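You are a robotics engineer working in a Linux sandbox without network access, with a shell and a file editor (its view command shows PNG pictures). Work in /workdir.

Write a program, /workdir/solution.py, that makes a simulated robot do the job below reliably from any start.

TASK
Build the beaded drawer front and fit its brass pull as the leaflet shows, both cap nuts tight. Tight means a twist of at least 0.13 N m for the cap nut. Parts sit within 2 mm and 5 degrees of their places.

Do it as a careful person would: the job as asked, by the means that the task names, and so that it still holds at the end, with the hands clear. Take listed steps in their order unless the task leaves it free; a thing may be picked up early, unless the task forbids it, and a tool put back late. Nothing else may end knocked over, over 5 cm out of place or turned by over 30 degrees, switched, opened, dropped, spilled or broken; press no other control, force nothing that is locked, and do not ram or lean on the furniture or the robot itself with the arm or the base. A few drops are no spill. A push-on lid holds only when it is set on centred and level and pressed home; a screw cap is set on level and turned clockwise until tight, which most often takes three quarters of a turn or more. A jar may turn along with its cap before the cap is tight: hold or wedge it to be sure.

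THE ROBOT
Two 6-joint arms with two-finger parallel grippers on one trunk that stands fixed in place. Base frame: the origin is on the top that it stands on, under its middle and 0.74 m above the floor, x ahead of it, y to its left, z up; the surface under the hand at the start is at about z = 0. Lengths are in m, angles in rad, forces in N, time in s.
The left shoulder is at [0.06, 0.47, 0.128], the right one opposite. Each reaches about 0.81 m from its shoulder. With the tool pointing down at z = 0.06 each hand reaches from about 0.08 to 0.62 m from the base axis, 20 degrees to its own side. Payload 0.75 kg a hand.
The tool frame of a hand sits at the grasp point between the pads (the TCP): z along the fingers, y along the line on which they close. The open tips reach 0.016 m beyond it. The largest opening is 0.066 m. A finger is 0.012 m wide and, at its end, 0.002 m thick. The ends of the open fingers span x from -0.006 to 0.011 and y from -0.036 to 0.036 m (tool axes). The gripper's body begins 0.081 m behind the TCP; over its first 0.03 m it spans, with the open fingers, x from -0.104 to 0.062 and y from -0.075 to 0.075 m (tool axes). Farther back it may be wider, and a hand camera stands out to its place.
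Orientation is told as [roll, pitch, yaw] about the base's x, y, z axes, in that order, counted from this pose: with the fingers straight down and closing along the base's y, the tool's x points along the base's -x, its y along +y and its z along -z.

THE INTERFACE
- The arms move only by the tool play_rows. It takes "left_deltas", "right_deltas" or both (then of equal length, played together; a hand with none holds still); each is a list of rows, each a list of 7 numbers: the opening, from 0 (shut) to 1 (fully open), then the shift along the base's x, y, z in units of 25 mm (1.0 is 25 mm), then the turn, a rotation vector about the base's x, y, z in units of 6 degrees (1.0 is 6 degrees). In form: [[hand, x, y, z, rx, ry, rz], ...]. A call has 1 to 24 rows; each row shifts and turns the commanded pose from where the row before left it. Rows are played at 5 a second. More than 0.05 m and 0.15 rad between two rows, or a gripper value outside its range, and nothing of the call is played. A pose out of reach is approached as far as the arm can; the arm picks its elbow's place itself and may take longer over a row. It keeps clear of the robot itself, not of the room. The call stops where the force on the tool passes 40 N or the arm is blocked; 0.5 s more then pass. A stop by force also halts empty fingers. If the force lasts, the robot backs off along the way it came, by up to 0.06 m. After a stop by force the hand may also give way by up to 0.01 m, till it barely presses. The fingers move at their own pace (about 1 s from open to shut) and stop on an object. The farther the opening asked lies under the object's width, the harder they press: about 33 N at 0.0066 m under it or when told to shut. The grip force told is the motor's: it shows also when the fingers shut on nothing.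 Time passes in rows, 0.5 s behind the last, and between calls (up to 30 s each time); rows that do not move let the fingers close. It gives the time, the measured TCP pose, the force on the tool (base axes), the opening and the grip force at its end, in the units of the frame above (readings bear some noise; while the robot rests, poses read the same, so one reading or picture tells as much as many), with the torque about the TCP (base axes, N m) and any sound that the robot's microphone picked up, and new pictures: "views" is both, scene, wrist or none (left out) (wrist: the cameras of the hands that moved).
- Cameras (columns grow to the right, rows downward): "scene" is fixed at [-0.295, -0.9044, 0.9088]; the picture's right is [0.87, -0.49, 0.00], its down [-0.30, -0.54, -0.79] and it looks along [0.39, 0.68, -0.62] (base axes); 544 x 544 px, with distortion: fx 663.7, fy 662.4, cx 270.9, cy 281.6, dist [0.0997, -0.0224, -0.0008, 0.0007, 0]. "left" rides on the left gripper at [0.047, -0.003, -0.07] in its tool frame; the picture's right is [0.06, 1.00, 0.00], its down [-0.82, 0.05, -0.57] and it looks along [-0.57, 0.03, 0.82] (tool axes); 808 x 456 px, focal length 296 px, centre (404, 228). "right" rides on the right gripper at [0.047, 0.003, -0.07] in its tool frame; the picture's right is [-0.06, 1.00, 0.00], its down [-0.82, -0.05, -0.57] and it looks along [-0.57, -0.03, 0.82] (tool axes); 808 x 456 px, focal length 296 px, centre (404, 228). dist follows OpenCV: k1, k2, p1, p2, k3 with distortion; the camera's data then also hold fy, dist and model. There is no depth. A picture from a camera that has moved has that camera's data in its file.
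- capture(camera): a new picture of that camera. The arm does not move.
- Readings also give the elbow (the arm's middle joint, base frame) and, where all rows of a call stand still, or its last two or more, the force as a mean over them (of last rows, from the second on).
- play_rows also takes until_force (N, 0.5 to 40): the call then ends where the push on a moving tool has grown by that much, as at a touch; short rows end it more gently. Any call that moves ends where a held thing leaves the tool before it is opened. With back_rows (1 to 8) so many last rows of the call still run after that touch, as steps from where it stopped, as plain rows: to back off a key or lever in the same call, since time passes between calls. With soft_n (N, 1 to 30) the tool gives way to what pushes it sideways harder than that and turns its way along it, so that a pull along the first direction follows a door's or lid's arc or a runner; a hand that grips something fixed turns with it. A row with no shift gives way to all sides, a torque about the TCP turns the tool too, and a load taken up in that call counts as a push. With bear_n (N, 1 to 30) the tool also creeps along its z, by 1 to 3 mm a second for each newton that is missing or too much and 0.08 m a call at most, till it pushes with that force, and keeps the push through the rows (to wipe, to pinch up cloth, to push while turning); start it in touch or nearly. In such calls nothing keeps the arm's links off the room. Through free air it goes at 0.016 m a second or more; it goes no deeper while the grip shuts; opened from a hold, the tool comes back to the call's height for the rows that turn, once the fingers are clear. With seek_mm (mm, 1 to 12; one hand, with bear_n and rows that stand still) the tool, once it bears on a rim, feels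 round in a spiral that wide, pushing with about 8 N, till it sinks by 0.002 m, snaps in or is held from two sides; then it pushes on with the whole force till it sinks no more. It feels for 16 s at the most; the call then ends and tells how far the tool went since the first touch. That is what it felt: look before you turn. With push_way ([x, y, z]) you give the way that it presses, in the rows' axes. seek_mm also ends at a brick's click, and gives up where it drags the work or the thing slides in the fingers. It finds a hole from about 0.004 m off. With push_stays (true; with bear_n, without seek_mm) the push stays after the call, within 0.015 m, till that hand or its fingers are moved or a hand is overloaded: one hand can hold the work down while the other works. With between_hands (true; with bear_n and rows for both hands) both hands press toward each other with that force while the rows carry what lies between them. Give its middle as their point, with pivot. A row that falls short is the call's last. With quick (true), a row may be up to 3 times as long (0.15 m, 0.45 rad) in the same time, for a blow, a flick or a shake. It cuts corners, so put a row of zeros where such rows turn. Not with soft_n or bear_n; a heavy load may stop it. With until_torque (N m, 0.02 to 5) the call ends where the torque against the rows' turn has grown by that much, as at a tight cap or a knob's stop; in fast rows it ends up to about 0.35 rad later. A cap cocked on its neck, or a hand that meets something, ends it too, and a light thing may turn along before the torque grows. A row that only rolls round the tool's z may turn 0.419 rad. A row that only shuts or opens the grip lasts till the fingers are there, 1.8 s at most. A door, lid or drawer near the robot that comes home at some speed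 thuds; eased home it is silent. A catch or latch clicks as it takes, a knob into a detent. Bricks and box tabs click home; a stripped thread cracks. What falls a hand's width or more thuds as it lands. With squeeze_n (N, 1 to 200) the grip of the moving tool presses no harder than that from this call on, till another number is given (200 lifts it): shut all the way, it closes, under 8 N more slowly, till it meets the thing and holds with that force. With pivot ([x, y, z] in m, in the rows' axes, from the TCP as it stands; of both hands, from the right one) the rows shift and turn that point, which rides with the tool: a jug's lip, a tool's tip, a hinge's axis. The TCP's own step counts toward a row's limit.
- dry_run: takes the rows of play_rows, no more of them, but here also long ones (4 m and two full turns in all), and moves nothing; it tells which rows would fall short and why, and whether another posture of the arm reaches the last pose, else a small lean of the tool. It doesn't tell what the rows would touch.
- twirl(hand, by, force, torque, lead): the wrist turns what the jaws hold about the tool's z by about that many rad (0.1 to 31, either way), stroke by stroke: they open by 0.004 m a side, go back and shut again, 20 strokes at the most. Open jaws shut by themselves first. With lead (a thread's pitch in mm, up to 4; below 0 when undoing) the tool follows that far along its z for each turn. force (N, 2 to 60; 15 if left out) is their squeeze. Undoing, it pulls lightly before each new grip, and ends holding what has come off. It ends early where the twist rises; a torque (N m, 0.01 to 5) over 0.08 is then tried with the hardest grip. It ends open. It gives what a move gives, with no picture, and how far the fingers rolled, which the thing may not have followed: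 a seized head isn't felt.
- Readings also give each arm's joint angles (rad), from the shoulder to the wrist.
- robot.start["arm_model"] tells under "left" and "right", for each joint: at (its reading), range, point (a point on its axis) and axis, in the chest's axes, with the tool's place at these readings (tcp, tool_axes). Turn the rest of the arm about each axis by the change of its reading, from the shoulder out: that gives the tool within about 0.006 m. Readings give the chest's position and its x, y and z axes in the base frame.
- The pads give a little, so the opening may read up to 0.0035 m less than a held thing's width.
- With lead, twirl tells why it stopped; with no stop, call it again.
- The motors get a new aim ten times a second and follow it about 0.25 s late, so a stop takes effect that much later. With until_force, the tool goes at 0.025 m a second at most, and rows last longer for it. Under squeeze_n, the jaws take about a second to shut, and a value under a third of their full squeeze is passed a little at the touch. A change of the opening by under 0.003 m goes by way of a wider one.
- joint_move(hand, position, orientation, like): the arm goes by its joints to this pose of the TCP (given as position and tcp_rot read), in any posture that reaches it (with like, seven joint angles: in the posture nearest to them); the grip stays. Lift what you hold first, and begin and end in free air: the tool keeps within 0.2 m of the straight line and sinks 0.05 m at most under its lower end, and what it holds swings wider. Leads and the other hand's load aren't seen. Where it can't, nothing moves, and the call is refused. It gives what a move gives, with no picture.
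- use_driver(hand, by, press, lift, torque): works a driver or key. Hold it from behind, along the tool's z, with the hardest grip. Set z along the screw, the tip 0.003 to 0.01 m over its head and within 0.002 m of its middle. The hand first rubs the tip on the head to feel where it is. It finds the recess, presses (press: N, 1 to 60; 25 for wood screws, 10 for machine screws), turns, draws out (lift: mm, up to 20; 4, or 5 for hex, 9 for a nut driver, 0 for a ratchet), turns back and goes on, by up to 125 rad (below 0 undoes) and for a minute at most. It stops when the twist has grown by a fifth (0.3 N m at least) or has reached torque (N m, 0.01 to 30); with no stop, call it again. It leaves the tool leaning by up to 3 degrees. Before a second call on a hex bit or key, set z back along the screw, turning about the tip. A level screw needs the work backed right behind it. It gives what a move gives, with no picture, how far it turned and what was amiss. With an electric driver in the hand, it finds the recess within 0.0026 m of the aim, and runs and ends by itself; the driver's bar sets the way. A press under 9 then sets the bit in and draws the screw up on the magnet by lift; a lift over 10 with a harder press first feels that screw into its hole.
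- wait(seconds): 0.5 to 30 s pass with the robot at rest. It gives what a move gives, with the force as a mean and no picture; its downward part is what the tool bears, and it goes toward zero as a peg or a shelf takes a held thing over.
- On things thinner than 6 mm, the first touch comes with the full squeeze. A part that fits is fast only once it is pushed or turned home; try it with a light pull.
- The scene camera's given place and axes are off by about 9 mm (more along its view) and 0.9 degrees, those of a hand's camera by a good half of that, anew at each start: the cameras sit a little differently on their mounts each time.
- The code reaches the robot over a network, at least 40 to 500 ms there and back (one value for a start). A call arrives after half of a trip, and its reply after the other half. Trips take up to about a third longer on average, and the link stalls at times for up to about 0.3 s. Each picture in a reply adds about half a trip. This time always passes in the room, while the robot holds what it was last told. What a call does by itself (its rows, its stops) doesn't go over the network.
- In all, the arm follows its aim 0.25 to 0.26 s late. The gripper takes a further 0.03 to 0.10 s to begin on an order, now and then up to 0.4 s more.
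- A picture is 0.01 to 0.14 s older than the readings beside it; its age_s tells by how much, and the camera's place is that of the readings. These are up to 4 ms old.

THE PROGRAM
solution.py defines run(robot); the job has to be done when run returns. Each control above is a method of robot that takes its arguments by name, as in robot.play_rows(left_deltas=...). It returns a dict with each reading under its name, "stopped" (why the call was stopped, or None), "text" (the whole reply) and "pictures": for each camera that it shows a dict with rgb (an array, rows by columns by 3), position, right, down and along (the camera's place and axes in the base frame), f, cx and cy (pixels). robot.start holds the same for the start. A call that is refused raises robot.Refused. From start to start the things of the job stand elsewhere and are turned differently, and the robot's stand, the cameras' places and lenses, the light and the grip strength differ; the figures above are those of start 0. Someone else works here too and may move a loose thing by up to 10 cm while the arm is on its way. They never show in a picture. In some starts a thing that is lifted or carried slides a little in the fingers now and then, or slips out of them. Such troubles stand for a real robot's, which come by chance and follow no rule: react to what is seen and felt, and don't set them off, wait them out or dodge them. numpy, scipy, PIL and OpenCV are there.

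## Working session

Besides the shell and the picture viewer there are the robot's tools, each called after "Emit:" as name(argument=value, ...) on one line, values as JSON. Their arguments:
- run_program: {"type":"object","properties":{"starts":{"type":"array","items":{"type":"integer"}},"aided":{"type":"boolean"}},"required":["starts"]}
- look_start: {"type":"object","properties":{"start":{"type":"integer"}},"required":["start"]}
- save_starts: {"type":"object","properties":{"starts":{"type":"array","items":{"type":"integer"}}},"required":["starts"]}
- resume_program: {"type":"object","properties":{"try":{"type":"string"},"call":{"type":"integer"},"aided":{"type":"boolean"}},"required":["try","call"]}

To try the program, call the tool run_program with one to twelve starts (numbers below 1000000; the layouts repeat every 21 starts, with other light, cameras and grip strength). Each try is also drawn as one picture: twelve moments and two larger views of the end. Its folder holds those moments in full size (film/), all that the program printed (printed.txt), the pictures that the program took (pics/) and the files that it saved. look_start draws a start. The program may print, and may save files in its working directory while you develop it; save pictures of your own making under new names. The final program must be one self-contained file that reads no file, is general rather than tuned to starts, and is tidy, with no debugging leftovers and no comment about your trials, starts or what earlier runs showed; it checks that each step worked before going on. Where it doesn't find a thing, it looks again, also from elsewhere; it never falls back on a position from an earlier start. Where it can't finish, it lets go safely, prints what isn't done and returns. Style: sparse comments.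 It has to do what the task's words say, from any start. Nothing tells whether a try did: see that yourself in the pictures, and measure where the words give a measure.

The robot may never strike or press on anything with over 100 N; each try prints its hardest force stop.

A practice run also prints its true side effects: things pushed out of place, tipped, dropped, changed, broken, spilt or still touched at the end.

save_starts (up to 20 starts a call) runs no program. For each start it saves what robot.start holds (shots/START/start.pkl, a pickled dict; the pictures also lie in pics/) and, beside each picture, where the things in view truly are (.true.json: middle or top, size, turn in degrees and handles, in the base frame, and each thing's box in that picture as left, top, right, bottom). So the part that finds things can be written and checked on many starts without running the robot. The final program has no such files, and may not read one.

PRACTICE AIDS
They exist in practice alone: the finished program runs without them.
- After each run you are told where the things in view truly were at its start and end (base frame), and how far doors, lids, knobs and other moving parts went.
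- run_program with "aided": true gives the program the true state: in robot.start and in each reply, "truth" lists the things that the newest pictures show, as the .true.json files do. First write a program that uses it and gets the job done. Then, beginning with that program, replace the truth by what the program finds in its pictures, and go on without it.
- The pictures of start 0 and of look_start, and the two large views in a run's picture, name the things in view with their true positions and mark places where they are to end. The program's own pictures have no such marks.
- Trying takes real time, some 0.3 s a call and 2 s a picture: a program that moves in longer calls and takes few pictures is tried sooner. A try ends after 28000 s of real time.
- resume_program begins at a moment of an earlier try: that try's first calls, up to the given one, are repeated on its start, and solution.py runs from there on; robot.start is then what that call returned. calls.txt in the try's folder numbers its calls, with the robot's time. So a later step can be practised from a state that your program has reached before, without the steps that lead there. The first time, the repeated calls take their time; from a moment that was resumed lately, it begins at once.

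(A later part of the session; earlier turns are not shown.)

```bash
cd /workdir; cat src/a_geom.py src/b_belief.py
```

```text
"""Builds the beaded drawer front and fits its brass pull.

A Kalman filter holds the arms' calibration and the pose of every part; it is fed by fitting
the parts' outlines to the hand cameras' pictures. Each part is looked at, carried, lined up
in view of its place, set down and checked.
"""
import itertools

import cv2
import numpy as np
from scipy.spatial import ConvexHull
from scipy.spatial.transform import Rotation

MM = 1e-3
DOWN = np.diag([-1.0, 1.0, -1.0, 1.0])
norm = np.linalg.norm


# ---------------------------------------------------------------- geometry

def pose(R=None, p=(0, 0, 0)):
    T = np.eye(4)
    if R is not None:
        T[:3, :3] = R
    T[:3, 3] = p
    return T


def shift(x=0.0, y=0.0, z=0.0):
    return pose(None, (x, y, z))


def turn(axis, angle):
    i, j = (axis + 1) % 3, (axis + 2) % 3
    T = np.zeros((*np.shape(angle), 4, 4))
    T[..., axis, axis] = T[..., 3, 3] = 1
    T[..., i, i] = T[..., j, j] = np.cos(angle)
    T[..., j, i] = np.sin(angle)
    T[..., i, j] = -T[..., j, i]
    return T


def flat(x, y, z, yaw):
    return shift(x, y, z) @ turn(2, yaw)


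def yaw_of(T):
    return np.arctan2(T[1, 0], T[0, 0])


def inv(T):
    return pose(T[:3, :3].T, -T[:3, :3].T @ T[:3, 3])


def apply(T, points):
    if T.ndim > 2:
        return points @ np.swapaxes(T[..., :3, :3], -1, -2) + T[..., None, :3, 3]
    return np.asarray(points) @ T[:3, :3].T + T[:3, 3]


def expand(v):
    return pose(cv2.Rodrigues(np.array(v[3:], float))[0], v[:3])


def rotvec(R):
    return Rotation.from_matrix(R[:3, :3]).as_rotvec()


def offset(T):
    return np.r_[T[:3, 3], rotvec(T)]


def adjoint(T):
    R = T[:3, :3]
    return np.block([[R, np.cross(T[:3, 3], R.T).T], [np.zeros((3, 3)), R]])


def spread(*sigma):
    """Covariance of a pose from its standard deviations in mm and mrad."""
    return np.diag(np.square(np.array(sigma, float) * MM))


def wrap(angle, period=2 * np.pi):
    return (angle + period / 2) % period - period / 2


# ---------------------------------------------------------------- shapes

GROUND, WOOD, DOWEL, BRASS, STEEL, DARK, FINGER, KNUCKLE = range(8)
YELLOWNESS = np.array([0.25, 0.0, 0.45, 0.7, -0.5, -0.5, -0.4, -0.4])


class Solid:
    """A convex body of one material."""

    def __init__(self, points, stuff):
        self.points, self.stuff = np.array(points, float), stuff
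        hull = ConvexHull(self.points)
        _, first, face = np.unique(hull.equations.round(5) + 0.0, axis=0,
                                   return_index=True, return_inverse=True)
        face = face.ravel()
        self.planes = hull.equations[first]
        self.edges = np.array([(*np.delete(hull.simplices[i], k), face[i], face[j])
                               for i, near in enumerate(hull.neighbors)
                               for k, j in enumerate(near) if face[i] < face[j]])
        normals = self.planes[self.edges[:, 2:], :3]
        self.sharp = (normals[:, 0] * normals[:, 1]).sum(1) < 0.3
        self.centre = self.points.mean(0)
        self.radius = norm(self.points - self.centre, axis=1).max()

    def hit(self, eye, rays):
        depth = np.full(len(rays), np.inf)
        to = self.centre - eye
        near = (rays @ to) ** 2 >= (to @ to - self.radius ** 2) * (rays * rays).sum(1)
        if near.any():
            slope = rays[near] @ self.planes[:, :3].T + 1e-12
            t = -(self.planes[:, :3] @ eye + self.planes[:, 3]) / slope
            enter = np.where(slope < 0, t, -np.inf).max(1)
            leave = np.where(slope > 0, t, np.inf).min(1)
            depth[near] = np.where((enter < leave) & (enter > 0), enter, np.inf)
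        return depth

    def distance(self, points):
        return (points @ self.planes[:, :3].T + self.planes[:, 3]).max(1)


def block(length, width, low, high, stuff):
    corners = itertools.product((-length / 2, length / 2), (-width / 2, width / 2), (low, high))
    return Solid(np.array(list(corners)) * MM, stuff)


def lathe(profile, stuff, x=0, y=0, sides=16):
    angles = np.arange(sides) * 2 * np.pi / sides
    return Solid([np.array([x + r * np.cos(a), y + r * np.sin(a), z]) * MM
                  for r, z in profile for a in angles], stuff)


def moulding(length):
    arc = [(4.4 * np.cos(a), 17.6 + 4.4 * np.sin(a)) for a in np.radians([0, 25, 50, 75])]
    half = [(3.0, 0), (4.4, 1.5), *arc, (0, 22)]
    return Solid([np.array([end * length / 2, side * y, z]) * MM
                  for end in (-1, 1) for side in (-1, 1) for y, z in half], BRASS)


class Shape:
    """Solids, and rings round the mouths of holes; the origin is the bottom's middle.

    turns: in how many ways it looks the same from above; depth: how far under its top it is gripped;
    upright: where the standing part's frame lies in that of a toppled one.
    """

    def __init__(self, kind, solids, rings=(), turns=2, depth=0.0):
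        self.kind, self.solids, self.rings, self.depth = kind, list(solids), list(rings), depth * MM
        self.turns = turn(2, np.arange(turns) * 2 * np.pi / turns)
        points = np.vstack([s.points for s in self.solids])
        self.size = np.ptp(points, axis=0)
        self.corners = np.array(list(itertools.product(*zip(points.min(0), points.max(0)))))
        self.upright, self.fall_axis = np.eye(4), None

    def moved(self, T):
        return [Solid(apply(T, s.points), s.stuff) for s in self.solids], [apply(T, r) for r in self.rings]

    def joined(self, other, T):
        return Shape(self.kind, self.solids + other.moved(T)[0])

    def rolled(self, axis, degrees):
        """The pose in which it rests on the origin when it is turned over by so much."""
        T = turn(axis, np.radians(degrees)) @ shift(z=-self.size[2] / 2)
        return shift(z=-min(apply(T, s.points)[:, 2].min() for s in self.solids)) @ T

    def toppled(self, axis, degrees, turns, depth):
        shape = Shape(self.kind, *self.moved(self.rolled(axis, degrees)), turns, depth)
        shape.upright, shape.fall_axis = self.rolled(axis, degrees), axis
        return shape


def holes(places, heights, radius):
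    angles = np.arange(17) * np.pi / 8
    circle = 1.02 * radius * np.c_[np.cos(angles), np.sin(angles), 0 * angles]
    return [(circle + (x, 0, z)) * MM for x in places for z in heights]


def finger_shape(width):
    wedge = [(x, y, 16) for x in (-2.5, 7.7) for y in (0.1, 0.9)]
    wedge += [(x, y, -55) for x in (-28.4, 21.6) for y in (7.5, 33.4)]
    knuckle = [(25.5 + 8 * np.cos(a), y, -56 + 8 * np.sin(a))
               for a in np.arange(10) * np.pi / 5 for y in (7.5, 26)]
    return Shape('fingers', (Solid((np.array(points) * MM + (0, width / 2, 0)) * (1, side, 1), stuff)
                             for points, stuff in ((wedge, FINGER), (knuckle, KNUCKLE)) for side in (-1, 1)))


DOWELS = [(a * x, b * y) for x, y in ((70, 70), (130, 50)) for a in (-1, 1) for b in (-1, 1)]
FRONT, FOOT, BAR, NUT = 'drawer front', 'foot', 'pull bar', 'cap nut'
SHAPES = {shape.kind: shape for shape in (
    Shape(FRONT, [block(300, 180, 0, 12, WOOD), block(200, 80, 12, 26, DARK)]
          + [lathe([(3, 26), (3, 62)], STEEL, x) for x in (-48, 48)]
          + [lathe([(4, 12), (4, 23), (2.5, 26)], DOWEL, x, y, 12) for x, y in DOWELS]),
    Shape('short frame piece', [block(180, 40, 0, 14, DARK)], holes((-50, 50), [14], 4.5), 2, 9.5),
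    Shape('long frame piece', [block(218, 40, 0, 14, DARK)], holes((-70, 70), [14], 4.5), 2, 9.5),
    Shape('long bead', [moulding(218)], (), 2, 9.5),
    Shape('short bead', [moulding(79)], (), 2, 9.5),
    Shape(FOOT, [block(16, 16, 0, 20, BRASS)], holes([0], (0, 20), 3.7), 4, 12),
    Shape(BAR, [block(124, 16, 0, 8, BRASS)], holes((-48, 48), (0, 8), 3.8), 2, 6.5),
    Shape(NUT, [lathe([(10.5, 0), (10.5, 12.7), (5, 14.3)], BRASS, sides=24)], holes([0], [0], 3.4), 12, 9.5))}
TOPPLED = [SHAPES[kind].toppled(*way) for kind, *way in (
    ('long bead', 0, 90, 1, 8), ('long bead', 0, 180, 2, 9.5), ('short bead', 0, 90, 1, 8),
    ('short bead', 0, 180, 2, 9.5), (FOOT, 1, 90, 2, 10), (BAR, 0, 90, 2, 8), (NUT, 1, 90, 1, 13), (NUT, 1, 180, 12, 8))]

# ---------------------------------------------------------------- what is known

class Belief:
    """Joint covariance of the errors of all arms and things."""

    def __init__(self):
        self.P = np.zeros((240, 240))
        self.free = list(range(len(self.P) // 6))
        self.nodes = []

    def enrol(self, node, covariance):
        blocks = [self.free.pop(0) for _ in range(len(covariance) // 6)]
        node.index = np.concatenate([6 * b + np.arange(6) for b in blocks])
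        self.nodes.append(node)
        self.loosen(node.index, covariance)

    def forget(self, node):
        self.P[node.index] = self.P[:, node.index] = 0
        self.free += list(node.index[::6] // 6)
        self.nodes.remove(node)

    def loosen(self, index, covariance):
        self.P[np.ix_(index, index)] += covariance

    def rewrite(self, index, rows):
        self.P[index] = rows @ self.P
        self.P[:, index] = self.P @ rows.T

    def relative(self, node, base=None):
        """Pose of a node seen from another, and how its error, in its own axes, follows the state."""
        T, A = node.frame()
        B, C = base.frame() if base else (np.eye(4), 0)
        return inv(B) @ T, adjoint(inv(T)) @ (A - C)

    def update(self, H, noise, information, evidence):
        """Takes in a measurement of H @ error + noise, given in information form."""
        S = H @ self.P @ H.T + noise
        gain = self.P @ H.T @ np.linalg.inv(S)
        after = np.linalg.inv(np.linalg.inv(S) + information)
        self.P -= gain @ (S - after) @ gain.T
        self.P = (self.P + self.P.T) / 2
        change = gain @ after @ evidence
        for node in self.nodes:
            node.correct(change[node.index])

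    def observe(self, H, miss, sigma):
        information = np.diag(1 / np.square(sigma))
        self.update(H, 1e-10 * np.eye(len(H)), information, information @ miss)


class Thing:
    """A rigid thing that lies in the room or rides on a parent."""

    def __init__(self, belief, shape, local, covariance, parent=None):
        self.belief, self.shape, self.local, self.parent = belief, shape, local, parent
        self.kind, self.may_be_inverted = shape and shape.kind, False
        belief.enrol(self, covariance)

    @property
    def pose(self):
        return self.parent.pose @ self.local if self.parent else self.local

    def frame(self):
        B, A = self.parent.frame() if self.parent else (np.eye(4), np.zeros((6, len(self.belief.P))))
        T = B @ self.local
        A[:, self.index] += adjoint(T)
        return T, A

    def correct(self, change):
        self.local = self.local @ expand(change)

    def loosen(self, *sigma):
        self.belief.loosen(self.index, spread(*sigma))

    def relabel(self, symmetry):
        self.belief.rewrite(self.index, adjoint(inv(symmetry)) @ np.eye(len(self.belief.P))[self.index])
        self.local = self.local @ symmetry

    def attach(self, parent):
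        self.local, H = self.belief.relative(self, parent)
        self.belief.rewrite(self.index, H)
        self.parent = parent


class Linkage:
    """An arm's kinematics, with the offsets and the sag that its readings leave out."""

    AXES = (2, 1, 1, 2, 1, 2)
    LOW = np.array([-3.0, -1.55, 0.27, -1.5, 0.35, -2.98])
    HIGH = np.array([3.0, 1.38, 2.8, 1.5, 2.15, 2.98])
    WOBBLE = spread(0.8, 0.8, 0.8, 2.5, 2.5, 3)

    def __init__(self, belief, side, start):
        self.belief, self.side = belief, side
        model = start['arm_model'][side]
        joints = np.array([p for p, a in zip(model['point'], model['axis']) if norm(a) > 0.5])
        self.shoulder = joints[1] + start['chest position']
        self.links = norm(np.diff([joints[1], joints[2], joints[4], model['tcp']], axis=0), axis=1)
        self.error = np.zeros(18)
        covariance = np.diag(np.r_[[0.025] * 6, 0, 0.02, 0.02, 0, 0.02, 0, [0] * 6] ** 2)
        covariance[12:, 12:] = self.WOBBLE
        belief.enrol(self, covariance)
        self.q = self.solve(self.reading(start))
        self.width = start[side + '_grip_width']
        mount = inv(self.reading(start)) @ camera_pose(start['pictures'][side])
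        self.camera = Thing(belief, None, mount, spread(6, 6, 6, 10, 10, 10), self)

    def reading(self, reply):
        R = Rotation.from_euler('xyz', reply[self.side + '_tcp_rot']).as_matrix()
        return pose(R, reply[self.side + '_position']) @ DOWN

    def take(self, reply):
        q = self.solve(self.reading(reply))
        keep = np.exp(-norm(q - self.q) / 1.5)
        wobble = self.index[12:]
        self.belief.rewrite(wobble, keep * np.eye(len(self.belief.P))[wobble])
        self.belief.loosen(wobble, (1 - keep ** 2) * self.WOBBLE)
        self.error[12:] *= keep
        self.q, self.width = q, reply[self.side + '_grip_width']

    def chain(self, q):
        """Tool pose at these joint angles, and each joint's twist about the origin."""
        T, points, axes = shift(*self.shoulder), [], []
        for axis, angle, link in zip(self.AXES, q, (0, *self.links[:2], 0, 0, self.links[2])):
            points.append(T[:3, 3])
            axes.append(T[:3, axis])
            T = T @ turn(axis, angle) @ shift(z=link)
        return T, np.hstack([np.cross(points, axes), axes]).T

    def solve(self, T):
        """Joint angles for a tool pose, or for a stack of them."""
        upper, fore, hand = self.links
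        x, y, z = np.moveaxis(T[..., :3, 3] - hand * T[..., :3, 2] - self.shoulder, -1, 0)
        bend = (x * x + y * y + z * z - upper ** 2 - fore ** 2) / (2 * upper * fore)
        elbow = np.arccos(np.clip(bend, -1, 1))
        lift = np.arctan2(np.hypot(x, y), z) - np.arctan2(fore * np.sin(elbow), upper + fore * np.cos(elbow))
        waist = np.arctan2(y, x)
        W = np.swapaxes(turn(2, waist) @ turn(1, lift + elbow), -1, -2) @ T
        return np.stack([waist, lift, elbow, np.arctan2(W[..., 1, 2], W[..., 0, 2]),
                         np.arccos(np.clip(W[..., 2, 2], -1, 1)), np.arctan2(W[..., 2, 1], -W[..., 2, 0])], -1)

    def levers(self, q):
        T, twists = self.chain(q)
        return twists[2] + twists[3] * T[1, 3] - twists[4] * T[0, 3]

    def slack(self, q):
        return self.error[:6] + self.error[6:12] * self.levers(q)

    def true_pose(self, q):
        return self.chain(q + self.slack(q))[0] @ expand(self.error[12:])

    def joints_for(self, T):
        q = self.solve(T @ inv(expand(self.error[12:])))
        return q - self.slack(q)

    def leeway(self, T):
        """How far the joint nearest to its limit is from it."""
        q = self.solve(T) - self.slack(self.q)
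        return np.minimum(q - self.LOW, self.HIGH - q).min(-1)

    @property
    def pose(self):
        return self.true_pose(self.q)

    def frame(self):
        T, twists = self.chain(self.q + self.slack(self.q))
        T = T @ expand(self.error[12:])
        A = np.zeros((6, len(self.belief.P)))
        A[:, self.index] = np.hstack([twists, twists * self.levers(self.q), adjoint(T)])
        return T, A

    def correct(self, change):
        self.error += change


def camera_pose(picture):
    u, _, v = np.linalg.svd(np.array([picture['right'], picture['down'], picture['along']]).T)
    return pose(u @ v, picture['position'])
```

```bash
cd /workdir; cat src/c_view.py src/e_arm.py
```

```text
# ---------------------------------------------------------------- fitting outlines to a picture

LINEAR = ((np.arange(256) / 255) ** 2.2).astype(np.float32)
NOISE = np.random.default_rng(0).standard_normal((600, 6))
NOISE[0] = 0
# bands of a bead's section that are flat at its base and curved at its top: the way they face,
# their points in mm from the middle, and the least change of lightness across them if curved
BEAD_BANDS = [((0, 0, 1), [(0, y, 10.8) for y in (-2.2, -1, 0, 1, 2.2)], 0.3),
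              ((0, 1, 0), [(0, 4.3, z) for z in (5, 6.5, 7.5, 8.5)], 0.12),
              ((0, -1, 0), [(0, -4.3, z) for z in (5, 6.5, 7.5, 8.5)], 0.12)]


def expected_contrast(inside, outside):
    """Weights for the steps in yellowness and in lightness across an edge: with their signs, then without."""
    if STEEL in (inside, outside) and {inside, outside} <= {STEEL, DARK}:
        return 0, 0, 2.5, 2.0
    if inside == BRASS and outside < BRASS:
        return -1.0, 0, 2.3, 1.0
    step = YELLOWNESS[outside] - YELLOWNESS[inside]
    yellow, light = 3.3 * np.sign(step) * (abs(step) > 0.2), 0.8 * ((inside >= DARK) - (outside >= DARK))
    return yellow, light, 0, 0 if light else 0.7 if yellow else 2.5


CONTRAST = np.array([[expected_contrast(i, o) for o in range(8)] for i in range(8)])


class Fit:
    """seen: edge points in view; support: the share of them that the picture bears out."""

    def __init__(self, step, information=None, evidence=None, seen=0.0, support=0.0, strength=0.0):
        self.step, self.information, self.evidence = step, information, evidence
        self.seen, self.support, self.strength = seen, support, strength
        self.good = seen >= 15 and support > 0.55


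class View:
    """One picture of a hand camera. Poses here are in the camera's frame."""

    def __init__(self, picture):
        self.f = picture['f']
        self.centre = np.array([picture['cx'], picture['cy']]) - 0.5
        self.linear = LINEAR[picture['rgb']]
        logs = np.log(cv2.GaussianBlur(self.linear, (0, 0), 0.7) + 0.006)
        self.light = logs[..., 1].copy()
        self.red, self.yellow = logs[..., 0] - self.light, self.light - logs[..., 2]
        self.features = np.dstack([self.yellow, self.light])
        self.hide([])

    def hide(self, polygons):
        self.hidden = np.ones(self.light.shape, np.uint8)
        self.hidden[1:-1, 1:-1] = 0
        for polygon in polygons:
            cv2.fillConvexPoly(self.hidden, cv2.convexHull(np.int32(np.round(polygon))), 1)
        self.buried = cv2.erode(self.hidden, np.ones((25, 25), np.uint8))
        self.hidden = cv2.dilate(self.hidden, np.ones((3, 3), np.uint8))

    def hide_fingers(self, shape, T):
        rows, columns = self.light.shape
        parts = [self.project(apply(T, s.points)) for s in shape.solids]
        skirts = []
        for wedge, knuckle in zip(parts[:2], parts[2:]):
            border = 0 if knuckle[:, 0].mean() < self.centre[0] else columns
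            skirts.append(np.vstack([knuckle, wedge[4:], [(border, 0.78 * rows), (border, rows)]]))
        self.hide(parts + skirts)

    def project(self, points):
        return points[..., :2] / np.maximum(points[..., 2:], 0.005) * self.f + self.centre

    def rays(self, pixels):
        return np.c_[(pixels - self.centre) / self.f, np.ones(len(pixels))]

    def sample(self, image, pixels, outside=0):
        return cv2.remap(image, np.float32(pixels), None, cv2.INTER_LINEAR,
                         borderMode=cv2.BORDER_CONSTANT, borderValue=outside)

    def cast(self, scene, pixels):
        rays = self.rays(pixels)
        depth, stuff = np.full(len(rays), np.inf), np.full(len(rays), GROUND)
        for shape, T in scene:
            eye, local = inv(T)[:3, 3], rays @ T[:3, :3]
            for solid in shape.solids:
                t = solid.hit(eye, local)
                stuff[t < depth] = solid.stuff
                depth = np.minimum(depth, t)
        return depth, stuff

    def segments(self, shape, T):
        """Silhouettes, creases and rims: their ends, a point on the inner side, material and line number."""
        eye, found = inv(T)[:3, 3], []
        for k, solid in enumerate(shape.solids):
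            facing = (solid.planes[:, :3] @ eye + solid.planes[:, 3] > 0)[solid.edges[:, 2:]].sum(1)
            pick = np.flatnonzero((facing == 1) | (facing == 2) & solid.sharp & (solid.stuff < FINGER))
            ends = solid.points[solid.edges[pick, :2]]
            found.append((ends[:, 0], ends[:, 1], np.tile(solid.centre, (len(pick), 1)),
                          np.full(len(pick), solid.stuff), facing[pick] == 1))
        for ring in shape.rings:
            found.append((ring[:-1], ring[1:], np.tile(ring[1:].mean(0), (16, 1)),
                          np.full(16, shape.solids[0].stuff), np.zeros(16, bool)))
        return [np.concatenate(column) for column in zip(*found)]

    def edge_points(self, shape, T, scene):
        """Points on the visible edges, with the contrast that each should show."""
        a, b, inner, stuff, outer = self.segments(shape, T)
        A, B = apply(T, a), apply(T, b)
        length = norm(A - B, axis=1) * self.f / np.maximum(0.09, (A[:, 2] + B[:, 2]) / 2)
        along = np.cumsum(length)
        marks = np.arange(0.5, along[-1], 2.0)
        line = np.searchsorted(along, marks)
        points = b[line] + (a - b)[line] * ((along[line] - marks) / length[line])[:, None]
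        P = apply(T, points)
        pixels = self.project(P)
        shown = (P[:, 2] > 0.03) & np.all(abs(pixels - self.centre) < self.centre + 20, axis=1)
        if shown.any():
            shown[shown] = self.sample(self.buried, pixels[None, shown])[0] == 0
        long = (norm(a - b, axis=1) > 0.04)[line]
        keep = np.concatenate([group[::1 + len(group) // 220]
                               for group in (np.flatnonzero(shown & long), np.flatnonzero(shown & ~long))])
        points, P, pixels, line = points[keep], P[keep], pixels[keep], line[keep]
        normal = np.cross(A, B)
        normal = (normal * -np.sign((normal * apply(T, inner)).sum(1, keepdims=True)))[line, :2]
        normal /= norm(normal, axis=1, keepdims=True) + 1e-12
        offsets = np.concatenate([pixels, pixels + 2.5 * normal, pixels - 2.5 * normal])
        depth, seen = (v.reshape(3, -1) for v in self.cast([(shape, T), *scene], offsets))
        inside, outside = stuff[line], seen[1]
        contrast = CONTRAST[inside, outside]
        strong = outer[line] & (contrast[:, :2] != 0).any(1)
        ok = (depth[0] > P[:, 2] - 1.2 * MM) & (seen[2] == inside)
        ok &= (inside != KNUCKLE) & (outside < FINGER) & (strong | (inside != FINGER))
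        return points[ok], normal[ok], contrast[ok], line[ok], strong[ok]

    def motion(self, points, normal, T):
        P = apply(T, points)
        g = self.f / P[:, 2:] * np.c_[normal, -(normal * P[:, :2]).sum(1) / P[:, 2]] @ T[:3, :3]
        return self.project(P), np.c_[g, np.cross(points, g)]

    def profiles(self, pixels, normal, contrast, reach):
        """Edge strength at each half pixel from -reach to reach along the normals."""
        t = np.arange(-2 * reach - 3, 2 * reach + 4) / 2
        grid = pixels[:, None] + normal[:, None] * t[:, None]
        values, hidden = self.sample(self.features, grid), self.sample(self.hidden, grid, 1) > 0
        step = values[:, 6:] - values[:, :-6]
        strength = (step * contrast[:, None, :2] + abs(step) * contrast[:, None, 2:]).sum(2)
        hidden = hidden[:, 6:] | hidden[:, :-6]
        return np.where(hidden, 0, strength), hidden

    def locate(self, pixels, normal, at):
        """Refines edge positions on the linear colours, where blur is even on both sides."""
        t = np.arange(-4, 5) / 2
        for _ in range(2):
            colour = self.sample(self.linear, pixels[:, None] + normal[:, None] * (at[:, None] + t)[..., None])
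            low, high = colour[:, 0], colour[:, -1]
            weight = (high - low) / (high + low + 0.01) ** 2
            rise = ((colour - low[:, None]) * weight[:, None]).sum(2)
            share = np.clip(rise / (rise[:, -1:] + 1e-9), 0, 1)
            at = at + np.clip(2.25 - share.sum(1) / 2, -1, 1)
        return at

    def looks(self, pixels, normal):
        """How sharp each edge is, unlike grain or shade, and how much yellower its inner side is."""
        across = self.sample(self.features, pixels[:, None] + normal[:, None] * np.arange(-8, 6)[:, None])
        bend = abs(across[:, 6:] - 2 * across[:, 4:-2] + across[:, 2:-4]) @ (1, 4)
        inner = across[:, :8] - across[:, 10:13].mean(1, keepdims=True)
        gain = (inner[..., 0] + 0.3 * np.maximum(inner[..., 1], 0)).max(1)
        return np.tanh(bend[:, 1:].max(1)), np.tanh(5 * np.maximum(gain, 0))

    def roundness(self, shape, T):
        """Positive if the shading says that a bead's round side is where this pose has it."""
        T = T @ shape.upright
        eye, total = inv(T)[:3, 3], 0.0
        along = np.linspace(-0.46, 0.46, 50)[:, None, None] * (shape.size[0], 0, 0)
        for end, (normal, section, least) in itertools.product((1, -1), BEAD_BANDS):
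            points = along + (np.array(section) * (0, 1, end) + (0, 0, 11)) * MM
            sight, pixels = eye - points[:, 0], self.project(apply(T, points))
            facing = sight * (0, 1, end) @ normal > 0.55 * norm(sight, axis=1)
            shown = facing & ~self.sample(self.hidden, pixels, 1).any(1)
            total += end * np.tanh(np.ptp(self.sample(self.light, pixels), axis=1)[shown] / least - 1).sum()
        return total

    def hollowness(self, shape, T):
        """How clearly the picture shows each hole that faces the camera, from -1 to 1, summed."""
        total, shifts = 0.0, np.array(list(itertools.product(np.arange(-2, 2.1, 0.5), repeat=2)))
        for ring in shape.rings:
            ring = apply(T, ring[1:])
            middle = ring.mean(0)
            outward = middle - apply(T, shape.solids[0].centre)
            facing = -outward @ middle / norm(outward) / norm(middle)
            if facing > 0.25 and not self.sample(self.hidden, self.project(ring)[None], 1).any():
                inner, outer = (self.sample(self.light, shifts[:, None] + self.project(middle + f * (ring - middle)))
                                for f in (0.7, 1.3))
                total += facing * np.tanh(np.median(outer - inner, axis=1).max() / 0.15 - 1)
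        return total

    def search(self, edges, T, step, S, scale):
        """Best of many poses drawn from the prior, in ever smaller clouds."""
        points, normal, contrast, _, strong = edges
        pixels, J = self.motion(points, normal, T @ expand(step))
        root, stiffness = np.linalg.cholesky(S), np.linalg.inv(S)
        sway = np.sqrt(np.mean(np.square(J @ root).sum(1))) * scale
        reach = int(np.clip(3.5 * sway + 2, 4, 60))
        strength, hidden = self.profiles(pixels, normal, contrast, reach)
        votes = np.float32(np.where(hidden, 0.2, np.tanh(strength)))
        weight = np.where(strong, 1, 0.5) * min(1, 80 / len(points))
        move = np.zeros(6)
        while True:
            span = 2 * int(sway / 2) + 1
            soft = cv2.blur(cv2.dilate(votes, np.ones((1, span), np.uint8)), (span, 1))
            tries = move + 1.2 * scale * NOISE @ root.T
            at = np.clip(np.rint(2 * (tries @ J.T + reach)).astype(int), 0, 4 * reach)
            total = step + tries
            score = soft[np.arange(len(points)), at] @ weight - 0.5 * (total @ stiffness * total).sum(1)
            move = tries[score.argmax()]
            sway, scale = sway / 2, scale / 2
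            if sway < 0.6:
                return step + move

    def covers(self, shape, T):
        """How well a pose is shown: the share of it in view, over its distance."""
        P = apply(T, np.linspace(shape.corners, shape.corners[::-1], 7).reshape(-1, 3))
        shown = (self.sample(self.hidden, self.project(P)[None], 1)[0] == 0) & (P[:, 2] > 0.03)
        return shown.mean() / norm(T[:3, 3]) if norm(T[:3, 3]) < 0.6 else 0.0

    def best_fit(self, shape, T, S, scene, tries, starts=()):
        starts = [*starts, *NOISE[:tries] @ np.linalg.cholesky(S).T]
        return max((self.fit(shape, T, S, scene, start) for start in starts),
                   key=lambda fit: fit.strength * min(fit.seen, 40))

    def fit(self, shape, T, S, scene, step):
        """Most likely correction of the pose T, whose error has the covariance S."""
        stiffness = np.linalg.inv(S)
        for scale in (1.0, 0.4, None):
            edges = self.edge_points(shape, T @ expand(step), scene)
            if len(edges[0]) < 10:
                return Fit(step)
            if scale:
                step = self.search(edges, T, step, S, scale)
        points, normal, contrast, line, strong = edges
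        rows, rounded = np.arange(len(points)), 'bead' in shape.kind
        for tolerance in (2.0, 1.2, 0.8):
            pixels, J = self.motion(points, normal, T @ expand(step))
            strength, hidden = self.profiles(pixels, normal, contrast, 4)
            t = np.arange(-8, 9) / 2
            peak = (strength / (1 + (t / (2 * tolerance)) ** 2)).argmax(1)
            visible = ~hidden[:, 5:12].any(1)
            found = visible & (strength[rows, peak] > 0.35)
            miss = self.locate(pixels, normal, t[peak])
            # the last unknown is how far blur and glare make the outline swell
            J = np.c_[J, strong]
            prior = np.zeros((7, 7))
            prior[:6, :6], prior[6, 6] = stiffness, 1 / (1.5 if rounded else 0.3) ** 2
            variance = (0.5 ** 2 + np.bincount(line, found)[line] * 0.25 ** 2) * np.where(strong, 1, 3)
            change = np.zeros(7)
            for _ in range(3):
                weight = found / variance / (1 + ((miss - J @ change) / tolerance) ** 2) ** 2
                information = J.T @ (J * weight[:, None])
                change = np.linalg.solve(information + prior, J.T @ (weight * miss) - prior @ np.r_[step, 0])
            step = step + change[:6]
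        swell = information[6, 6] + prior[6, 6]
        information = information[:6, :6] - np.outer(information[:6, 6], information[6, :6]) / swell
        crisp, golden = self.looks(pixels + normal * (J @ change)[:, None], normal)
        agree = found & (abs(miss - J @ change) < 1.5) & ((crisp > 0.45) | ~strong)
        count = visible * np.where(strong, 1, 0.3)
        share = count / max(count.sum(), 1)
        merit = agree * np.tanh(strength[rows, peak])
        if shape.solids[0].stuff == BRASS:
            snug = 0.6 + 0.4 * agree if rounded else 0.3 + 0.7 * found * np.exp(-((miss - J @ change) / 1.0) ** 2)
            merit = np.where(strong, crisp * golden * snug, merit)
        return Fit(step, information, (information + stiffness) @ step, count.sum(), share @ agree, share @ merit)



# ---------------------------------------------------------------- moving the arms

OPENING = 0.066


class Trouble(Exception):
    """A step did not go as planned."""


class Arm(Linkage):
    """Commands an arm joint by joint, ahead of each joint by its droop and its friction."""

    DROOP = np.array([0, 0.032, 0.038, 0, 0.03, 0])
    FRICTION = np.array([5.5, 11, 8, 0, 0, 5]) * MM
    FINE = [1, 3, 4]

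    def __init__(self, belief, side, robot):
        super().__init__(belief, side, robot.start)
        self.robot, self.grip, self.aim = robot, 1.0, self.q
        self.bias = np.zeros(6)

    def lead(self, q, way):
        return q + self.DROOP * self.levers(q) + self.bias + way * self.FRICTION

    def learn(self, way, gain):
        behind = self.aim - self.lead(self.q, way)
        self.bias += np.where(self.FRICTION > 0, gain * (abs(way) > 0.9), 0.3) * np.clip(behind, -8 * MM, 8 * MM)

    def call(self, name, **arguments):
        try:
            self.reply = getattr(self.robot, name)(**arguments)
        except self.robot.Refused as refusal:
            raise Trouble(str(refusal)) from None
        self.take(self.reply)
        return self.reply

    def jump(self, T):
        """Goes by the joints through free air; afterwards the commanded pose is known exactly."""
        self.aim = self.lead(self.joints_for(T), 0)
        T = self.chain(self.aim)[0]
        angles = Rotation.from_matrix((T @ DOWN)[:3, :3]).as_euler('xyz')
        self.call('joint_move', hand=self.side, position=T[:3, 3].tolist(), orientation=angles.tolist())

    def play(self, aims, picture=False, **options):
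        poses = [self.chain(q)[0] for q in (self.aim, *aims)]
        rows = []
        for A, B in zip(poses, poses[1:]):
            move, swing = (B - A)[:3, 3], rotvec(B @ inv(A))
            count = 1 + int(max(norm(move) / 0.048, norm(swing) / 0.145))
            rows += [[self.grip, *(move / 0.025 / count), *(swing / np.radians(6) / count)]] * count
        for first in range(0, len(rows), 24):
            views = 'wrist' if picture and first + 24 >= len(rows) else 'none'
            batch = {self.side + '_deltas': np.array(rows[first:first + 24]).tolist()}
            self.call('play_rows', views=views, **batch, **options)
            if self.reply['stopped']:
                self.aim = self.lead(self.q, 0)
                raise Trouble(self.reply['stopped'])
        self.aim = aims[-1]

    def route(self, goals, pace):
        """Joint angles along straight lines of the tool, eased at each goal."""
        path = [self.q]
        for goal in goals:
            q0, q1 = path[-1], self.joints_for(goal)
            a, b = self.chain(q0)[0][:3, 3], self.chain(q1)[0][:3, 3]
            turning = max(abs(q1 - q0)[[0, 5]].sum(), abs(q1 - q0)[3:].max())
            count = int(np.ceil(1.3 * max(norm(b - a) / pace, turning / 0.09, 1)))
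            shares = np.arange(1, count + 1) / count
            shares -= 0.3 * np.sin(2 * np.pi * shares) / (2 * np.pi)
            line = [pose(self.chain(q0 + f * (q1 - q0))[0][:3, :3], a + f * (b - a)) for f in shares]
            path += list(np.clip(self.solve(np.array(line)), self.LOW, self.HIGH))

    def glide(self, *goals, pace=0.025, picture=False, free=True):
        path = self.route(goals, pace)
        ways = np.clip(np.diff(path, axis=0) / (0.2 * MM), -1, 1)
        aims = [self.lead(q, way) for q, way in zip(path[1:], ways)]
        self.play(aims + aims[-1:] * picture, picture)
        if free:
            self.learn(ways[-1] * (abs(path[-1] - path[-3]) > 2 * MM), 0.3 if pace > 0.01 else 0.5)

    def settle(self, goal, within=2.5, rounds=4):
        """Closes in on a pose till no joint with friction is more than so many mrad off."""
        for _ in range(rounds):
            change = self.joints_for(goal) - self.q
            off = (abs(change) > within * MM * np.array([1, 1.5, 1.5, 1, 1, 1])) & (self.FRICTION > 0)
            if not off.any():
                return
            change *= off | (self.FRICTION == 0)
            count = 2 + int(abs(change).max() / 0.02)
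            self.play([self.lead(self.q + change * (k + 1) / count, np.sign(change)) for k in range(count)])
            self.learn(np.sign(change), 0.6)

    def creep(self, point, goals, picture=False, **options):
        """Takes a point that rides on the tool through nearby goals, by shoulder and wrist alone."""
        twists = self.chain(self.q)[1][:, self.FINE]
        changes = np.zeros((len(goals), 6))
        changes[:, self.FINE] = np.linalg.solve(twists[:3] + np.cross(twists[3:].T, point).T, (goals - point).T).T
        self.play([self.lead(self.q + c, np.clip(c / MM, -1, 1)) for c in changes], picture, **options)

    def roll(self, angle, pace=0.4, picture=False, **options):
        """Turns the last joint alone to this angle; tells whether something stopped it."""
        change = angle - self.aim[5]
        count = 1 + int(abs(change) / pace)
        axis = self.chain(self.aim)[0][:3, 2]
        rows = [[self.grip, 0, 0, 0, *(axis * change / count / np.radians(6)).tolist()]] * count
        options[self.side + '_deltas'] = rows + [[self.grip, 0, 0, 0, 0, 0, 0]] * picture
        stopped = self.call('play_rows', views='wrist' if picture else 'none', **options)['stopped']
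        self.aim = self.lead(self.q, 0) if stopped else np.r_[self.aim[:5], angle]
        return stopped

    @property
    def twist(self):
        return self.reply[self.side + '_ft_torque'][2]

    def set_grip(self, width, picture=False):
        self.grip = float(np.clip(width / OPENING, 0, 1))
        self.play([self.lead(self.q, 0)] * 2, picture)

    def facing(self, azimuth, radius, height, tilt=0, roll=0):
        """A tool pose round the shoulder, its angles in degrees and mirrored for the right arm."""
        side = np.sign(self.shoulder[1])
        return (flat(*self.shoulder[:2], height, side * np.radians(azimuth)) @ shift(x=radius)
                @ turn(1, -np.radians(tilt)) @ DOWN @ turn(2, side * np.radians(roll)))

    def within_reach(self, T):
        """The pose, drawn toward the shoulder as far as it has to be."""
        inward = (self.shoulder - T[:3, 3] + self.links[2] * T[:3, 2])[:2]
        tries = np.array([shift(*d * inward / norm(inward)) @ T for d in np.arange(0, 0.2, 0.002)])
        return tries[np.argmax(self.solve(tries)[:, 2] - self.slack(self.q)[2] > self.LOW[2] + 0.04)]
```

```bash
cd /workdir; cat src/d_world.py
```

```text
# ---------------------------------------------------------------- finding and following things

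NEEDED = {'short frame piece': 2, 'long frame piece': 2, 'long bead': 2, 'short bead': 2,
          FOOT: 2, BAR: 1, NUT: 2}
LOOKALIKES = [('short frame piece', 'long frame piece'), ('long bead', 'short bead', BAR), (FOOT, NUT)]
JITTER = spread(0.1, 0.1, 0.1, 0.5, 0.5, 0.5)
TRUNK = 0.04
CELL, CORNER, CELLS = 1.5 * MM, np.array([-0.12, -0.66]), (620, 880)


def opened(mask, radius):
    """The part of a map's mask that discs of this radius cover."""
    core = cv2.distanceTransform(np.uint8(mask), cv2.DIST_L2, 3) * CELL > radius
    return cv2.distanceTransform(np.uint8(~core), cv2.DIST_L2, 3) * CELL < radius + 2 * CELL


def footprint(points):
    return cv2.convexHull(np.int32(np.round((points[:, :2] - CORNER) / CELL)))


def disc(centre, radius):
    middle = np.int32((centre - CORNER) / CELL).tolist()
    return cv2.circle(np.zeros(CELLS[::-1], np.uint8), middle, int(radius / CELL), 1, -1)


class Plan:
    """A picture laid onto a map of the table."""

    def __init__(self, view):
        C = inv(view.pose) @ shift(*CORNER, 0.012)
        K = np.array([[view.f, 0, view.centre[0]], [0, view.f, view.centre[1]], [0, 0, 1]])
        H = K @ np.c_[C[:3, :2] * CELL, C[:3, 3]]
        rows, columns = np.indices(view.light.shape)
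        rays = view.rays(np.c_[columns.ravel(), rows.ravel()]) @ view.pose[2, :3]
        usable = (view.hidden == 0) & (rays.reshape(rows.shape) < -0.55)
        layers = np.dstack([view.yellow, view.light, view.red, np.float32(usable)])
        layers = cv2.warpPerspective(layers, H, CELLS, flags=cv2.INTER_LINEAR | cv2.WARP_INVERSE_MAP)
        ahead = H[2, 0] * np.arange(CELLS[0]) + H[2, 1] * np.arange(CELLS[1])[:, None] + H[2, 2] > 0.03
        self.shown = (layers[..., 3] > 0.99) & ahead
        bright = np.percentile(view.light[usable][::7], 70)
        warm = usable & (view.light > bright - 0.7)
        warm &= view.yellow > np.percentile(view.yellow[warm][::7], 85) - 0.6
        self.yellow = layers[..., 0] - np.percentile(view.yellow[warm][::7], 70)
        self.light = layers[..., 1] - bright
        red = layers[..., 2] - np.median(view.red[warm][::7])
        self.wood = self.shown & (self.yellow > -0.58) & (self.light > -1.5) & (red > -0.4)
        self.glare = self.shown & (layers[..., 1] > -0.05)
        self.eye, self.ground = view.pose[:3, 3], self.wood | self.glare
        self.taken = np.zeros(CELLS[::-1], np.uint8)

    def onto(self, points, height):
        """Where the lines of sight through these points meet a level."""
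        return self.eye + (points - self.eye) * (self.eye[2] - height) / (self.eye[2] - points[..., 2:])

    def admit(self, things, stuff):
        """Lets a part lie on or against known things, and blots out those of its own material."""
        ground = np.uint8(self.ground)
        for thing in things:
            for solid in thing.shape.solids:
                hull = footprint(self.onto(apply(thing.pose, solid.points), 0.012))
                cv2.fillConvexPoly(ground, hull, 1)
                if solid.stuff == stuff:
                    cv2.polylines(cv2.fillConvexPoly(self.taken, hull, 1), [hull], True, 1, 2)
        self.ground = ground > 0

    def masks(self, stuff):
        if stuff == BRASS:
            return [self.yellow > level for level in np.arange(-0.45, 0.75, 0.1)]
        dark = [self.light < -d for d in (0.9, 1.4, 1.9)] + [self.yellow < -d for d in (0.5, 0.65)]
        return dark + [mask & ~opened(mask & self.shown, 0.031) for mask in dark[1::2]]

    def patches(self, stuff):
        """Boxes round the patches of this material that lie among wood: x, y, length, width, yaw."""
        for mask in self.masks(stuff):
            mask = np.uint8(mask & self.shown & (self.taken == 0))
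            for contour in cv2.findContours(mask, cv2.RETR_LIST, cv2.CHAIN_APPROX_SIMPLE)[0]:
                area = -cv2.contourArea(contour, True)
                if area * CELL ** 2 < (9 * MM) ** 2:
                    continue
                middle, (a, b), angle = cv2.minAreaRect(contour)
                corners = cv2.boxPoints((middle, (a + 6, b + 6), angle))
                around = np.linspace(corners, np.roll(corners, 1, axis=0), 8).reshape(-1, 2)
                i, j = np.clip(around, 0, np.array(CELLS) - 1).astype(int).T
                if area > 0.55 * a * b and self.ground[j, i].sum() > max(6, 0.6 * self.shown[j, i].sum()):
                    yield (*(CORNER + CELL * np.array(middle)), (max(a, b) + 1) * CELL, (min(a, b) + 1) * CELL,
                           np.radians(angle + 90 * (b > a)))

    def guesses(self, shapes, level):
        """Poses that the patches suggest, as (whole, shape, x, y, yaw); a cut patch may be either end."""
        patches = {}
        for shape in shapes:
            stuff, (length, width, height) = shape.solids[0].stuff, shape.size
            if stuff not in patches:
                patches[stuff] = list(self.patches(stuff))
            length, width = max(length, width), min(length, width)
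            for x, y, a, b, yaw in patches[stuff]:
                middle = np.array([x, y, 0.012])
                middle = self.onto(middle, level(shape, *self.onto(middle, 0.03)[:2])[0] + height / 2)
                a, b = np.array([a, b]) * (self.eye[2] - middle[2]) / (self.eye[2] - 0.012)
                if 0.7 * width - 2 * MM < b < 1.15 * width + height and a < 1.08 * length + height:
                    whole = a > 0.88 * length - 3 * MM
                    ends = [0] if whole else [length - a, a - length] if a > max(0.45 * length, 0.045) else []
                    for end in ends:
                        yield whole, shape, *(middle[:2] + end / 2 * np.array([np.cos(yaw), np.sin(yaw)])), yaw

    def best_match(self, shape, region):
        """Where the map is most like a shape's dark top with wood all round it: score, x, y and yaw."""
        matches, region = [], np.ascontiguousarray(region[::4, ::4])
        image = np.float32(self.wood) - (self.shown & ~self.wood & ~self.glare)
        image = cv2.resize(image, None, fx=0.25, fy=0.25, interpolation=cv2.INTER_AREA)
        for yaw in np.radians(np.arange(0, 180, 4)):
            dark = np.zeros((280, 280), np.uint8)
            for solid in shape.solids:
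                if solid.stuff == DARK:
                    points = apply(flat(*CORNER + 140 * CELL, 0, yaw), solid.points)
                    cv2.fillConvexPoly(dark, footprint(points), 1)
            near = cv2.dilate(dark, np.ones((27, 27))) - dark
            pattern = np.float32(near / near.sum() - dark / dark.sum())
            pattern = 16 * cv2.resize(pattern, None, fx=0.25, fy=0.25, interpolation=cv2.INTER_AREA)
            _, score, _, at = cv2.minMaxLoc(cv2.filter2D(image, -1, pattern, borderType=cv2.BORDER_CONSTANT), region)
            matches.append((score, *(CORNER + 4 * CELL * np.array(at)), yaw))
        return max(matches)


def overlap(*placed):
    """The share of the smaller of two placed shapes that lies over or under the larger."""
    (small, T), (large, U) = sorted(placed, key=lambda pair: np.prod(pair[0].size[:2]))
    grid = np.array(list(itertools.product(np.linspace(-0.5, 0.5, 25), np.linspace(-0.5, 0.5, 5), [0.5]))) * small.size
    grid = apply(T, grid)[:, :2] - apply(U, large.size * (0, 0, 0.5))[:2]
    return np.all(abs(grid @ turn(2, yaw_of(U))[:2, :2]) < large.size[:2] / 2, axis=1).mean()


def postures(kind):
    return [SHAPES[kind]] + [shape for shape in TOPPLED if shape.kind == kind]


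def tumbled(shape):
    """Doubt about the pose of a part that has fallen and may lean on something."""
    length, width, _ = shape.size
    return spread(4, 4, 6, min(250, 8 / width), min(120, 9 / length), np.clip(8 / length, 60, 300))


class World:
    def __init__(self):
        self.belief = Belief()
        self.things = []
        self.front, self.needed = None, dict(NEEDED)
        self.clear = np.zeros(CELLS[::-1], np.uint8)
        self.heights, self.bad_spots, self.misses = np.zeros(CELLS[::-1]), [], []

    def add(self, shape, T, covariance, parent=None):
        thing = Thing(self.belief, shape, T, covariance, parent)
        self.things.append(thing)
        return thing

    def tie(self, thing, view):
        """A thing that was placed on the table by a view shares that view's error along the table."""
        view.arm.take(view.reply)
        shared = adjoint(inv(thing.pose)) @ view.arm.camera.frame()[1] * np.array([1, 1, 0, 0, 0, 1])[:, None]
        self.belief.rewrite(thing.index, np.eye(len(self.belief.P))[thing.index] + shared)
        view.arm.take(view.arm.reply)

    def remove(self, thing):
        self.things.remove(thing)
        self.belief.forget(thing)

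    def merge(self, part, local):
        self.front.shape = self.front.shape.joined(part.shape, local)
        self.needed[part.kind] -= 1
        self.remove(part)

    def open_view(self, arm):
        """The arm's newest picture, with the camera's mount calibrated on the fingers."""
        view, fingers = View(arm.reply['pictures'][arm.side]), finger_shape(arm.width)
        T, H = self.belief.relative(arm, arm.camera)
        S = H @ self.belief.P @ H.T + 4 * JITTER
        view.held = [(t.shape, T @ t.local) for t in self.things if t.parent is arm]
        fit = view.best_fit(fingers, T, S, view.held, 16 if S[0, 0] > (2 * MM) ** 2 else 1)
        if fit.support > 0.6 and fit.seen > 30:
            self.belief.update(H, 4 * JITTER, fit.information, fit.evidence)
        view.hide_fingers(fingers, inv(arm.camera.local))
        view.arm, view.reply, view.pose = arm, arm.reply, arm.camera.pose
        return view

    def scene(self, view, without=None):
        back = inv(view.pose)
        hands = [t.parent for t in self.things if isinstance(t.parent, Linkage) and t.parent is not view.arm]
        return ([(t.shape, back @ t.pose) for t in self.things if t is not without]
                + [(finger_shape(hand.width), back @ hand.pose) for hand in hands])

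    def follow(self, view, thing, tries=1, starts=()):
        """Fits a thing where it is expected, and learns from the fit if the picture bears it out."""
        T, H = self.belief.relative(thing, view.arm.camera)
        if not view.covers(thing.shape, T):
            return Fit(np.zeros(6))
        S = H @ self.belief.P @ H.T + JITTER
        fit = view.best_fit(thing.shape, T, S, self.scene(view, thing), tries, starts)
        if fit.good:
            self.belief.update(H, JITTER, fit.information, fit.evidence)
            view.pose = view.arm.camera.pose
        return fit

    def sighting(self, view):
        """The drawer front in a view whose camera may be far from where it is read: score and pose in the view."""
        shape, region = SHAPES[FRONT], np.ones(CELLS[::-1], np.uint8)
        if self.front:
            shape, region = self.front.shape, disc(self.front.pose[:2, 3], 0.16)
        likeness, x, y, yaw = Plan(view).best_match(shape, region)
        if likeness > (0.4 if self.front else 0.9):
            T = inv(view.pose) @ flat(x, y, 0, yaw)
            fit = view.best_fit(shape, T, spread(8, 8, 12, 40, 40, 40), view.held, 6)
            if fit.seen > 80 and fit.support > 0.7:
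                return fit.seen * fit.strength ** 4, T @ expand(fit.step)
        return 0, None

    def register(self, view, T):
        """Ties the drawer front to where a view shows it."""
        T = view.pose @ T
        if self.front is None:
            self.front = self.add(SHAPES[FRONT], flat(*T[:2, 3], 0, yaw_of(T)), spread(40, 40, 0.2, 1, 1, 800))
        change = inv(self.front.pose) @ T
        if change[0, 0] < 0:
            change = change @ turn(2, np.pi)
        return self.follow(view, self.front, 1, [offset(change)]).good

    def calibrate(self, views):
        """Ties one arm's views to the drawer front, beginning with the one that shows it best."""
        arm, sightings = views[0].arm, [self.sighting(view) for view in views]
        order = sorted(range(len(views)), key=lambda k: -sightings[k][0])
        found = sightings[order[0]][0] > 0
        for k in order if found else ():
            view, T = views[k], sightings[k][1]
            arm.take(view.reply)
            view.pose = arm.camera.pose
            if k == order[0]:
                found = self.register(view, T)
            else:
                self.follow(view, self.front, 3)
        for view in views:
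            arm.take(view.reply)
            view.pose = arm.camera.pose
        arm.take(arm.reply)
        return found

    def on_front(self, x, y):
        return np.all(abs(apply(inv(self.front.pose), (x, y, 0))[:2]) < self.front.shape.size[:2] / 2)

    def level(self, shape, x, y):
        """Likely height of a loose thing's bottom there, and the doubt about it in mm."""
        if self.on_front(x, y):
            return 0.027, 5
        return 0.011 if shape is SHAPES[BAR] else 0.004, 3

    def rate(self, views, shape, T, P, tries):
        """Fits a guess in the views that show it best; gives its mean strength, its pose and their covariance."""
        noise, fits = spread(1.5, 1.5, 1.5, 3, 3, 3), []
        cover = [view.covers(shape, inv(view.pose) @ T) for view in views]
        for k in np.argsort(cover)[::-1][:4]:
            if cover[k] < 0.4 * max(cover) or not cover[k]:
                break
            tries = 1 if any(f.good for f in fits) else tries
            fit = views[k].best_fit(shape, inv(views[k].pose) @ T, P + noise, self.scene(views[k]), tries)
            if fit.good:
                gain = P @ np.linalg.inv(P + noise)
                after = np.linalg.inv(np.linalg.inv(P + noise) + fit.information)
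                T, P = T @ expand(gain @ fit.step), P - gain @ (P + noise - after) @ gain.T
            if fit.seen > 10:
                fits.append(fit)
                if not any(f.good for f in fits) and len(fits) > 1:
                    break
        if not any(f.good for f in fits):
            return 0.0, T, P
        return np.average([f.strength for f in fits], weights=[f.seen for f in fits]), T, P

    def loose(self, kind):
        return [thing for thing in self.things if thing.kind == kind]

    def missing(self):
        return [kind for kind, count in self.needed.items() if len(self.loose(kind)) < count]

    def occupied(self, shape, T, fallen=False):
        """Whether a known thing is there; a part that has fallen may lie on others."""
        return any(overlap((shape, T), (t.shape, t.pose)) > 0.3 * fallen for t in self.things
                   if t.parent is None and not (fallen and t.shape.solids[0].stuff != shape.solids[0].stuff))

    def offers(self, views, guesses, fallen=False):
        for _, shape, x, y, yaw in distinct(guesses):
            z, doubt = self.level(shape, x, y)
            T = flat(x, y, z, yaw)
            if np.hypot(x, abs(y) - 0.47) < 0.74 and x < 0.7 and not self.occupied(shape, T, fallen):
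                P = tumbled(shape) if fallen else spread(3, 3, doubt, 1, 1, 400 if shape.size[0] < 0.03 else 30)
                yield *self.rate(views, shape, T, P, 5 if fallen or shape.kind == FOOT else 2), shape

    def accept(self, views, shape, T, P):
        thing = self.add(shape, T, 2 * P + spread(3, 3, 2, 1, 1, 50))
        self.tie(thing, max(views, key=lambda view: view.covers(shape, inv(view.pose) @ T)))
        return thing

    def discover(self, views):
        """Adds the missing parts that stand in these views, and maps the bare wood."""
        guesses = []
        for view in views:
            plan = Plan(view)
            guesses += plan.guesses([SHAPES[kind] for kind in self.missing()], self.level)
            self.clear |= opened(plan.wood, 0.012) & plan.wood
        known, offers = len(self.things), []
        for whole in (True, False):
            wanted = [guess for guess in guesses if guess[0] == whole and guess[1].kind in self.missing()]
            for thing in self.things[known:]:
                self.remove(thing)
            offers += self.offers(views, wanted)
            for strength, T, P, shape in sorted(offers, key=lambda o: (0.45 - o[0]) * max(o[3].size[0], 0.025)):
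                enough = strength > (0.6 if 'bead' in shape.kind else 0.52)
                if enough and shape.kind in self.missing() and not self.occupied(shape, T):
                    self.accept(views, shape, T, P)
        for thing in self.things:
            hull = footprint(apply(thing.pose, thing.shape.corners))
            cv2.polylines(cv2.fillConvexPoly(self.clear, hull, 1), [hull], True, 1, 14)
        self.heights = np.minimum(0.27, 1.8 * CELL * cv2.distanceTransform(1 - self.clear, cv2.DIST_L2, 3))
        self.heights[disc(np.zeros(2), TRUNK) > 0] = 0.5

    def leads(self, views, kind, near=None):
        """Poses, the likeliest first, at which a part may have come down in any posture."""
        shapes, guesses, leads = postures(kind)[:2], [], []
        for view in views:
            plan = Plan(view)
            plan.admit([t for t in self.things if t.parent is None], shapes[0].solids[0].stuff)
            guesses += plan.guesses(shapes, self.level)

        def away(point):
            return 0 if near is None else norm(point - near[:2, 3])

        def merit(offer):
            """Spots where the hand has come up empty before are the less likely."""
            point = offer[1][:2, 3]
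            return offer[0] - away(point) - 0.1 * sum(norm(point - T[:2, 3]) < 0.015 for T in self.misses)

        if near is not None:
            guesses += [(True, shape, *near[:2, 3], yaw_of(near)) for shape in shapes]
        offers = self.offers(views, [g for g in guesses if away(g[2:4]) < 0.2], True)
        for strength, T, _, shape in sorted(offers, key=merit, reverse=True):
            T = T @ shift(z=shape.size[2] / 2)
            if strength > 0.5 and all(norm(T[:2, 3] - U[:2, 3]) > 0.015 for U in leads):
                leads.append(T)
        return leads

    def examine(self, views, kind, middle):
        """Tries all ways in which a part may lie about this middle, and adds it if one is borne out."""
        middle, trials, results = flat(*middle[:3, 3], yaw_of(middle)), [], []
        for shape in postures(kind):
            if 'bead' in kind:
                ways = turn(0, np.radians([0, 45] if shape in postures(kind)[:2] else []))
            else:
                ways = turn(2, np.arange(0, 2 * np.pi / len(shape.turns), np.pi / 4) if kind in (FOOT, NUT) else [0])
            trials += [(shape, middle @ way @ shift(z=-shape.size[2] / 2)) for way in ways]
        for shape, T in trials:
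            _, T, P = self.rate(views, shape, T, tumbled(shape), 4)
            strength, T, P = self.rate(views, shape, T, 4 * P, 1)
            holes = sum(view.hollowness(shape, inv(view.pose) @ T) for view in views) if kind in (FOOT, NUT) else 0
            results.append((strength + 0.03 * holes, shape, T, P))
        strength, shape, T, P = max(results, key=lambda result: result[0])
        if 'bead' in kind and T[2, 2] < np.sqrt(0.5):
            # it is rolled so far that its other pair of sides is the one to grip
            middle, shape = T @ shift(z=shape.size[2] / 2), postures(kind)[shape is SHAPES[kind]]
            ways = middle @ turn(0, np.radians([-90, 90])) @ shift(z=-shape.size[2] / 2)
            T = ways[ways[:, 2, 2].argmax()]
        note('  examine', kind, postures(kind).index(shape), '%.2f' % strength, T[:3, 3] * 1e3, 'lean %.0f' % np.degrees(np.arccos(T[2, 2])))
        if strength > 0.66 and not self.occupied(shape, T, True):
            part = self.accept(views, shape, T, P + spread(0, 0, 0, 60, 0, 0))
            part.may_be_inverted = 'bead' in kind
            return part


def distinct(guesses):
    kept = []
    for guess in guesses:
        _, shape, x, y, yaw = guess
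        period = 2 * np.pi / len(shape.turns)
        if not any(g[1] is shape and np.hypot(g[2] - x, g[3] - y) < 7 * MM and abs(wrap(g[4] - yaw, period)) < 0.8
                   for g in kept):
            kept.append(guess)
    return kept
```

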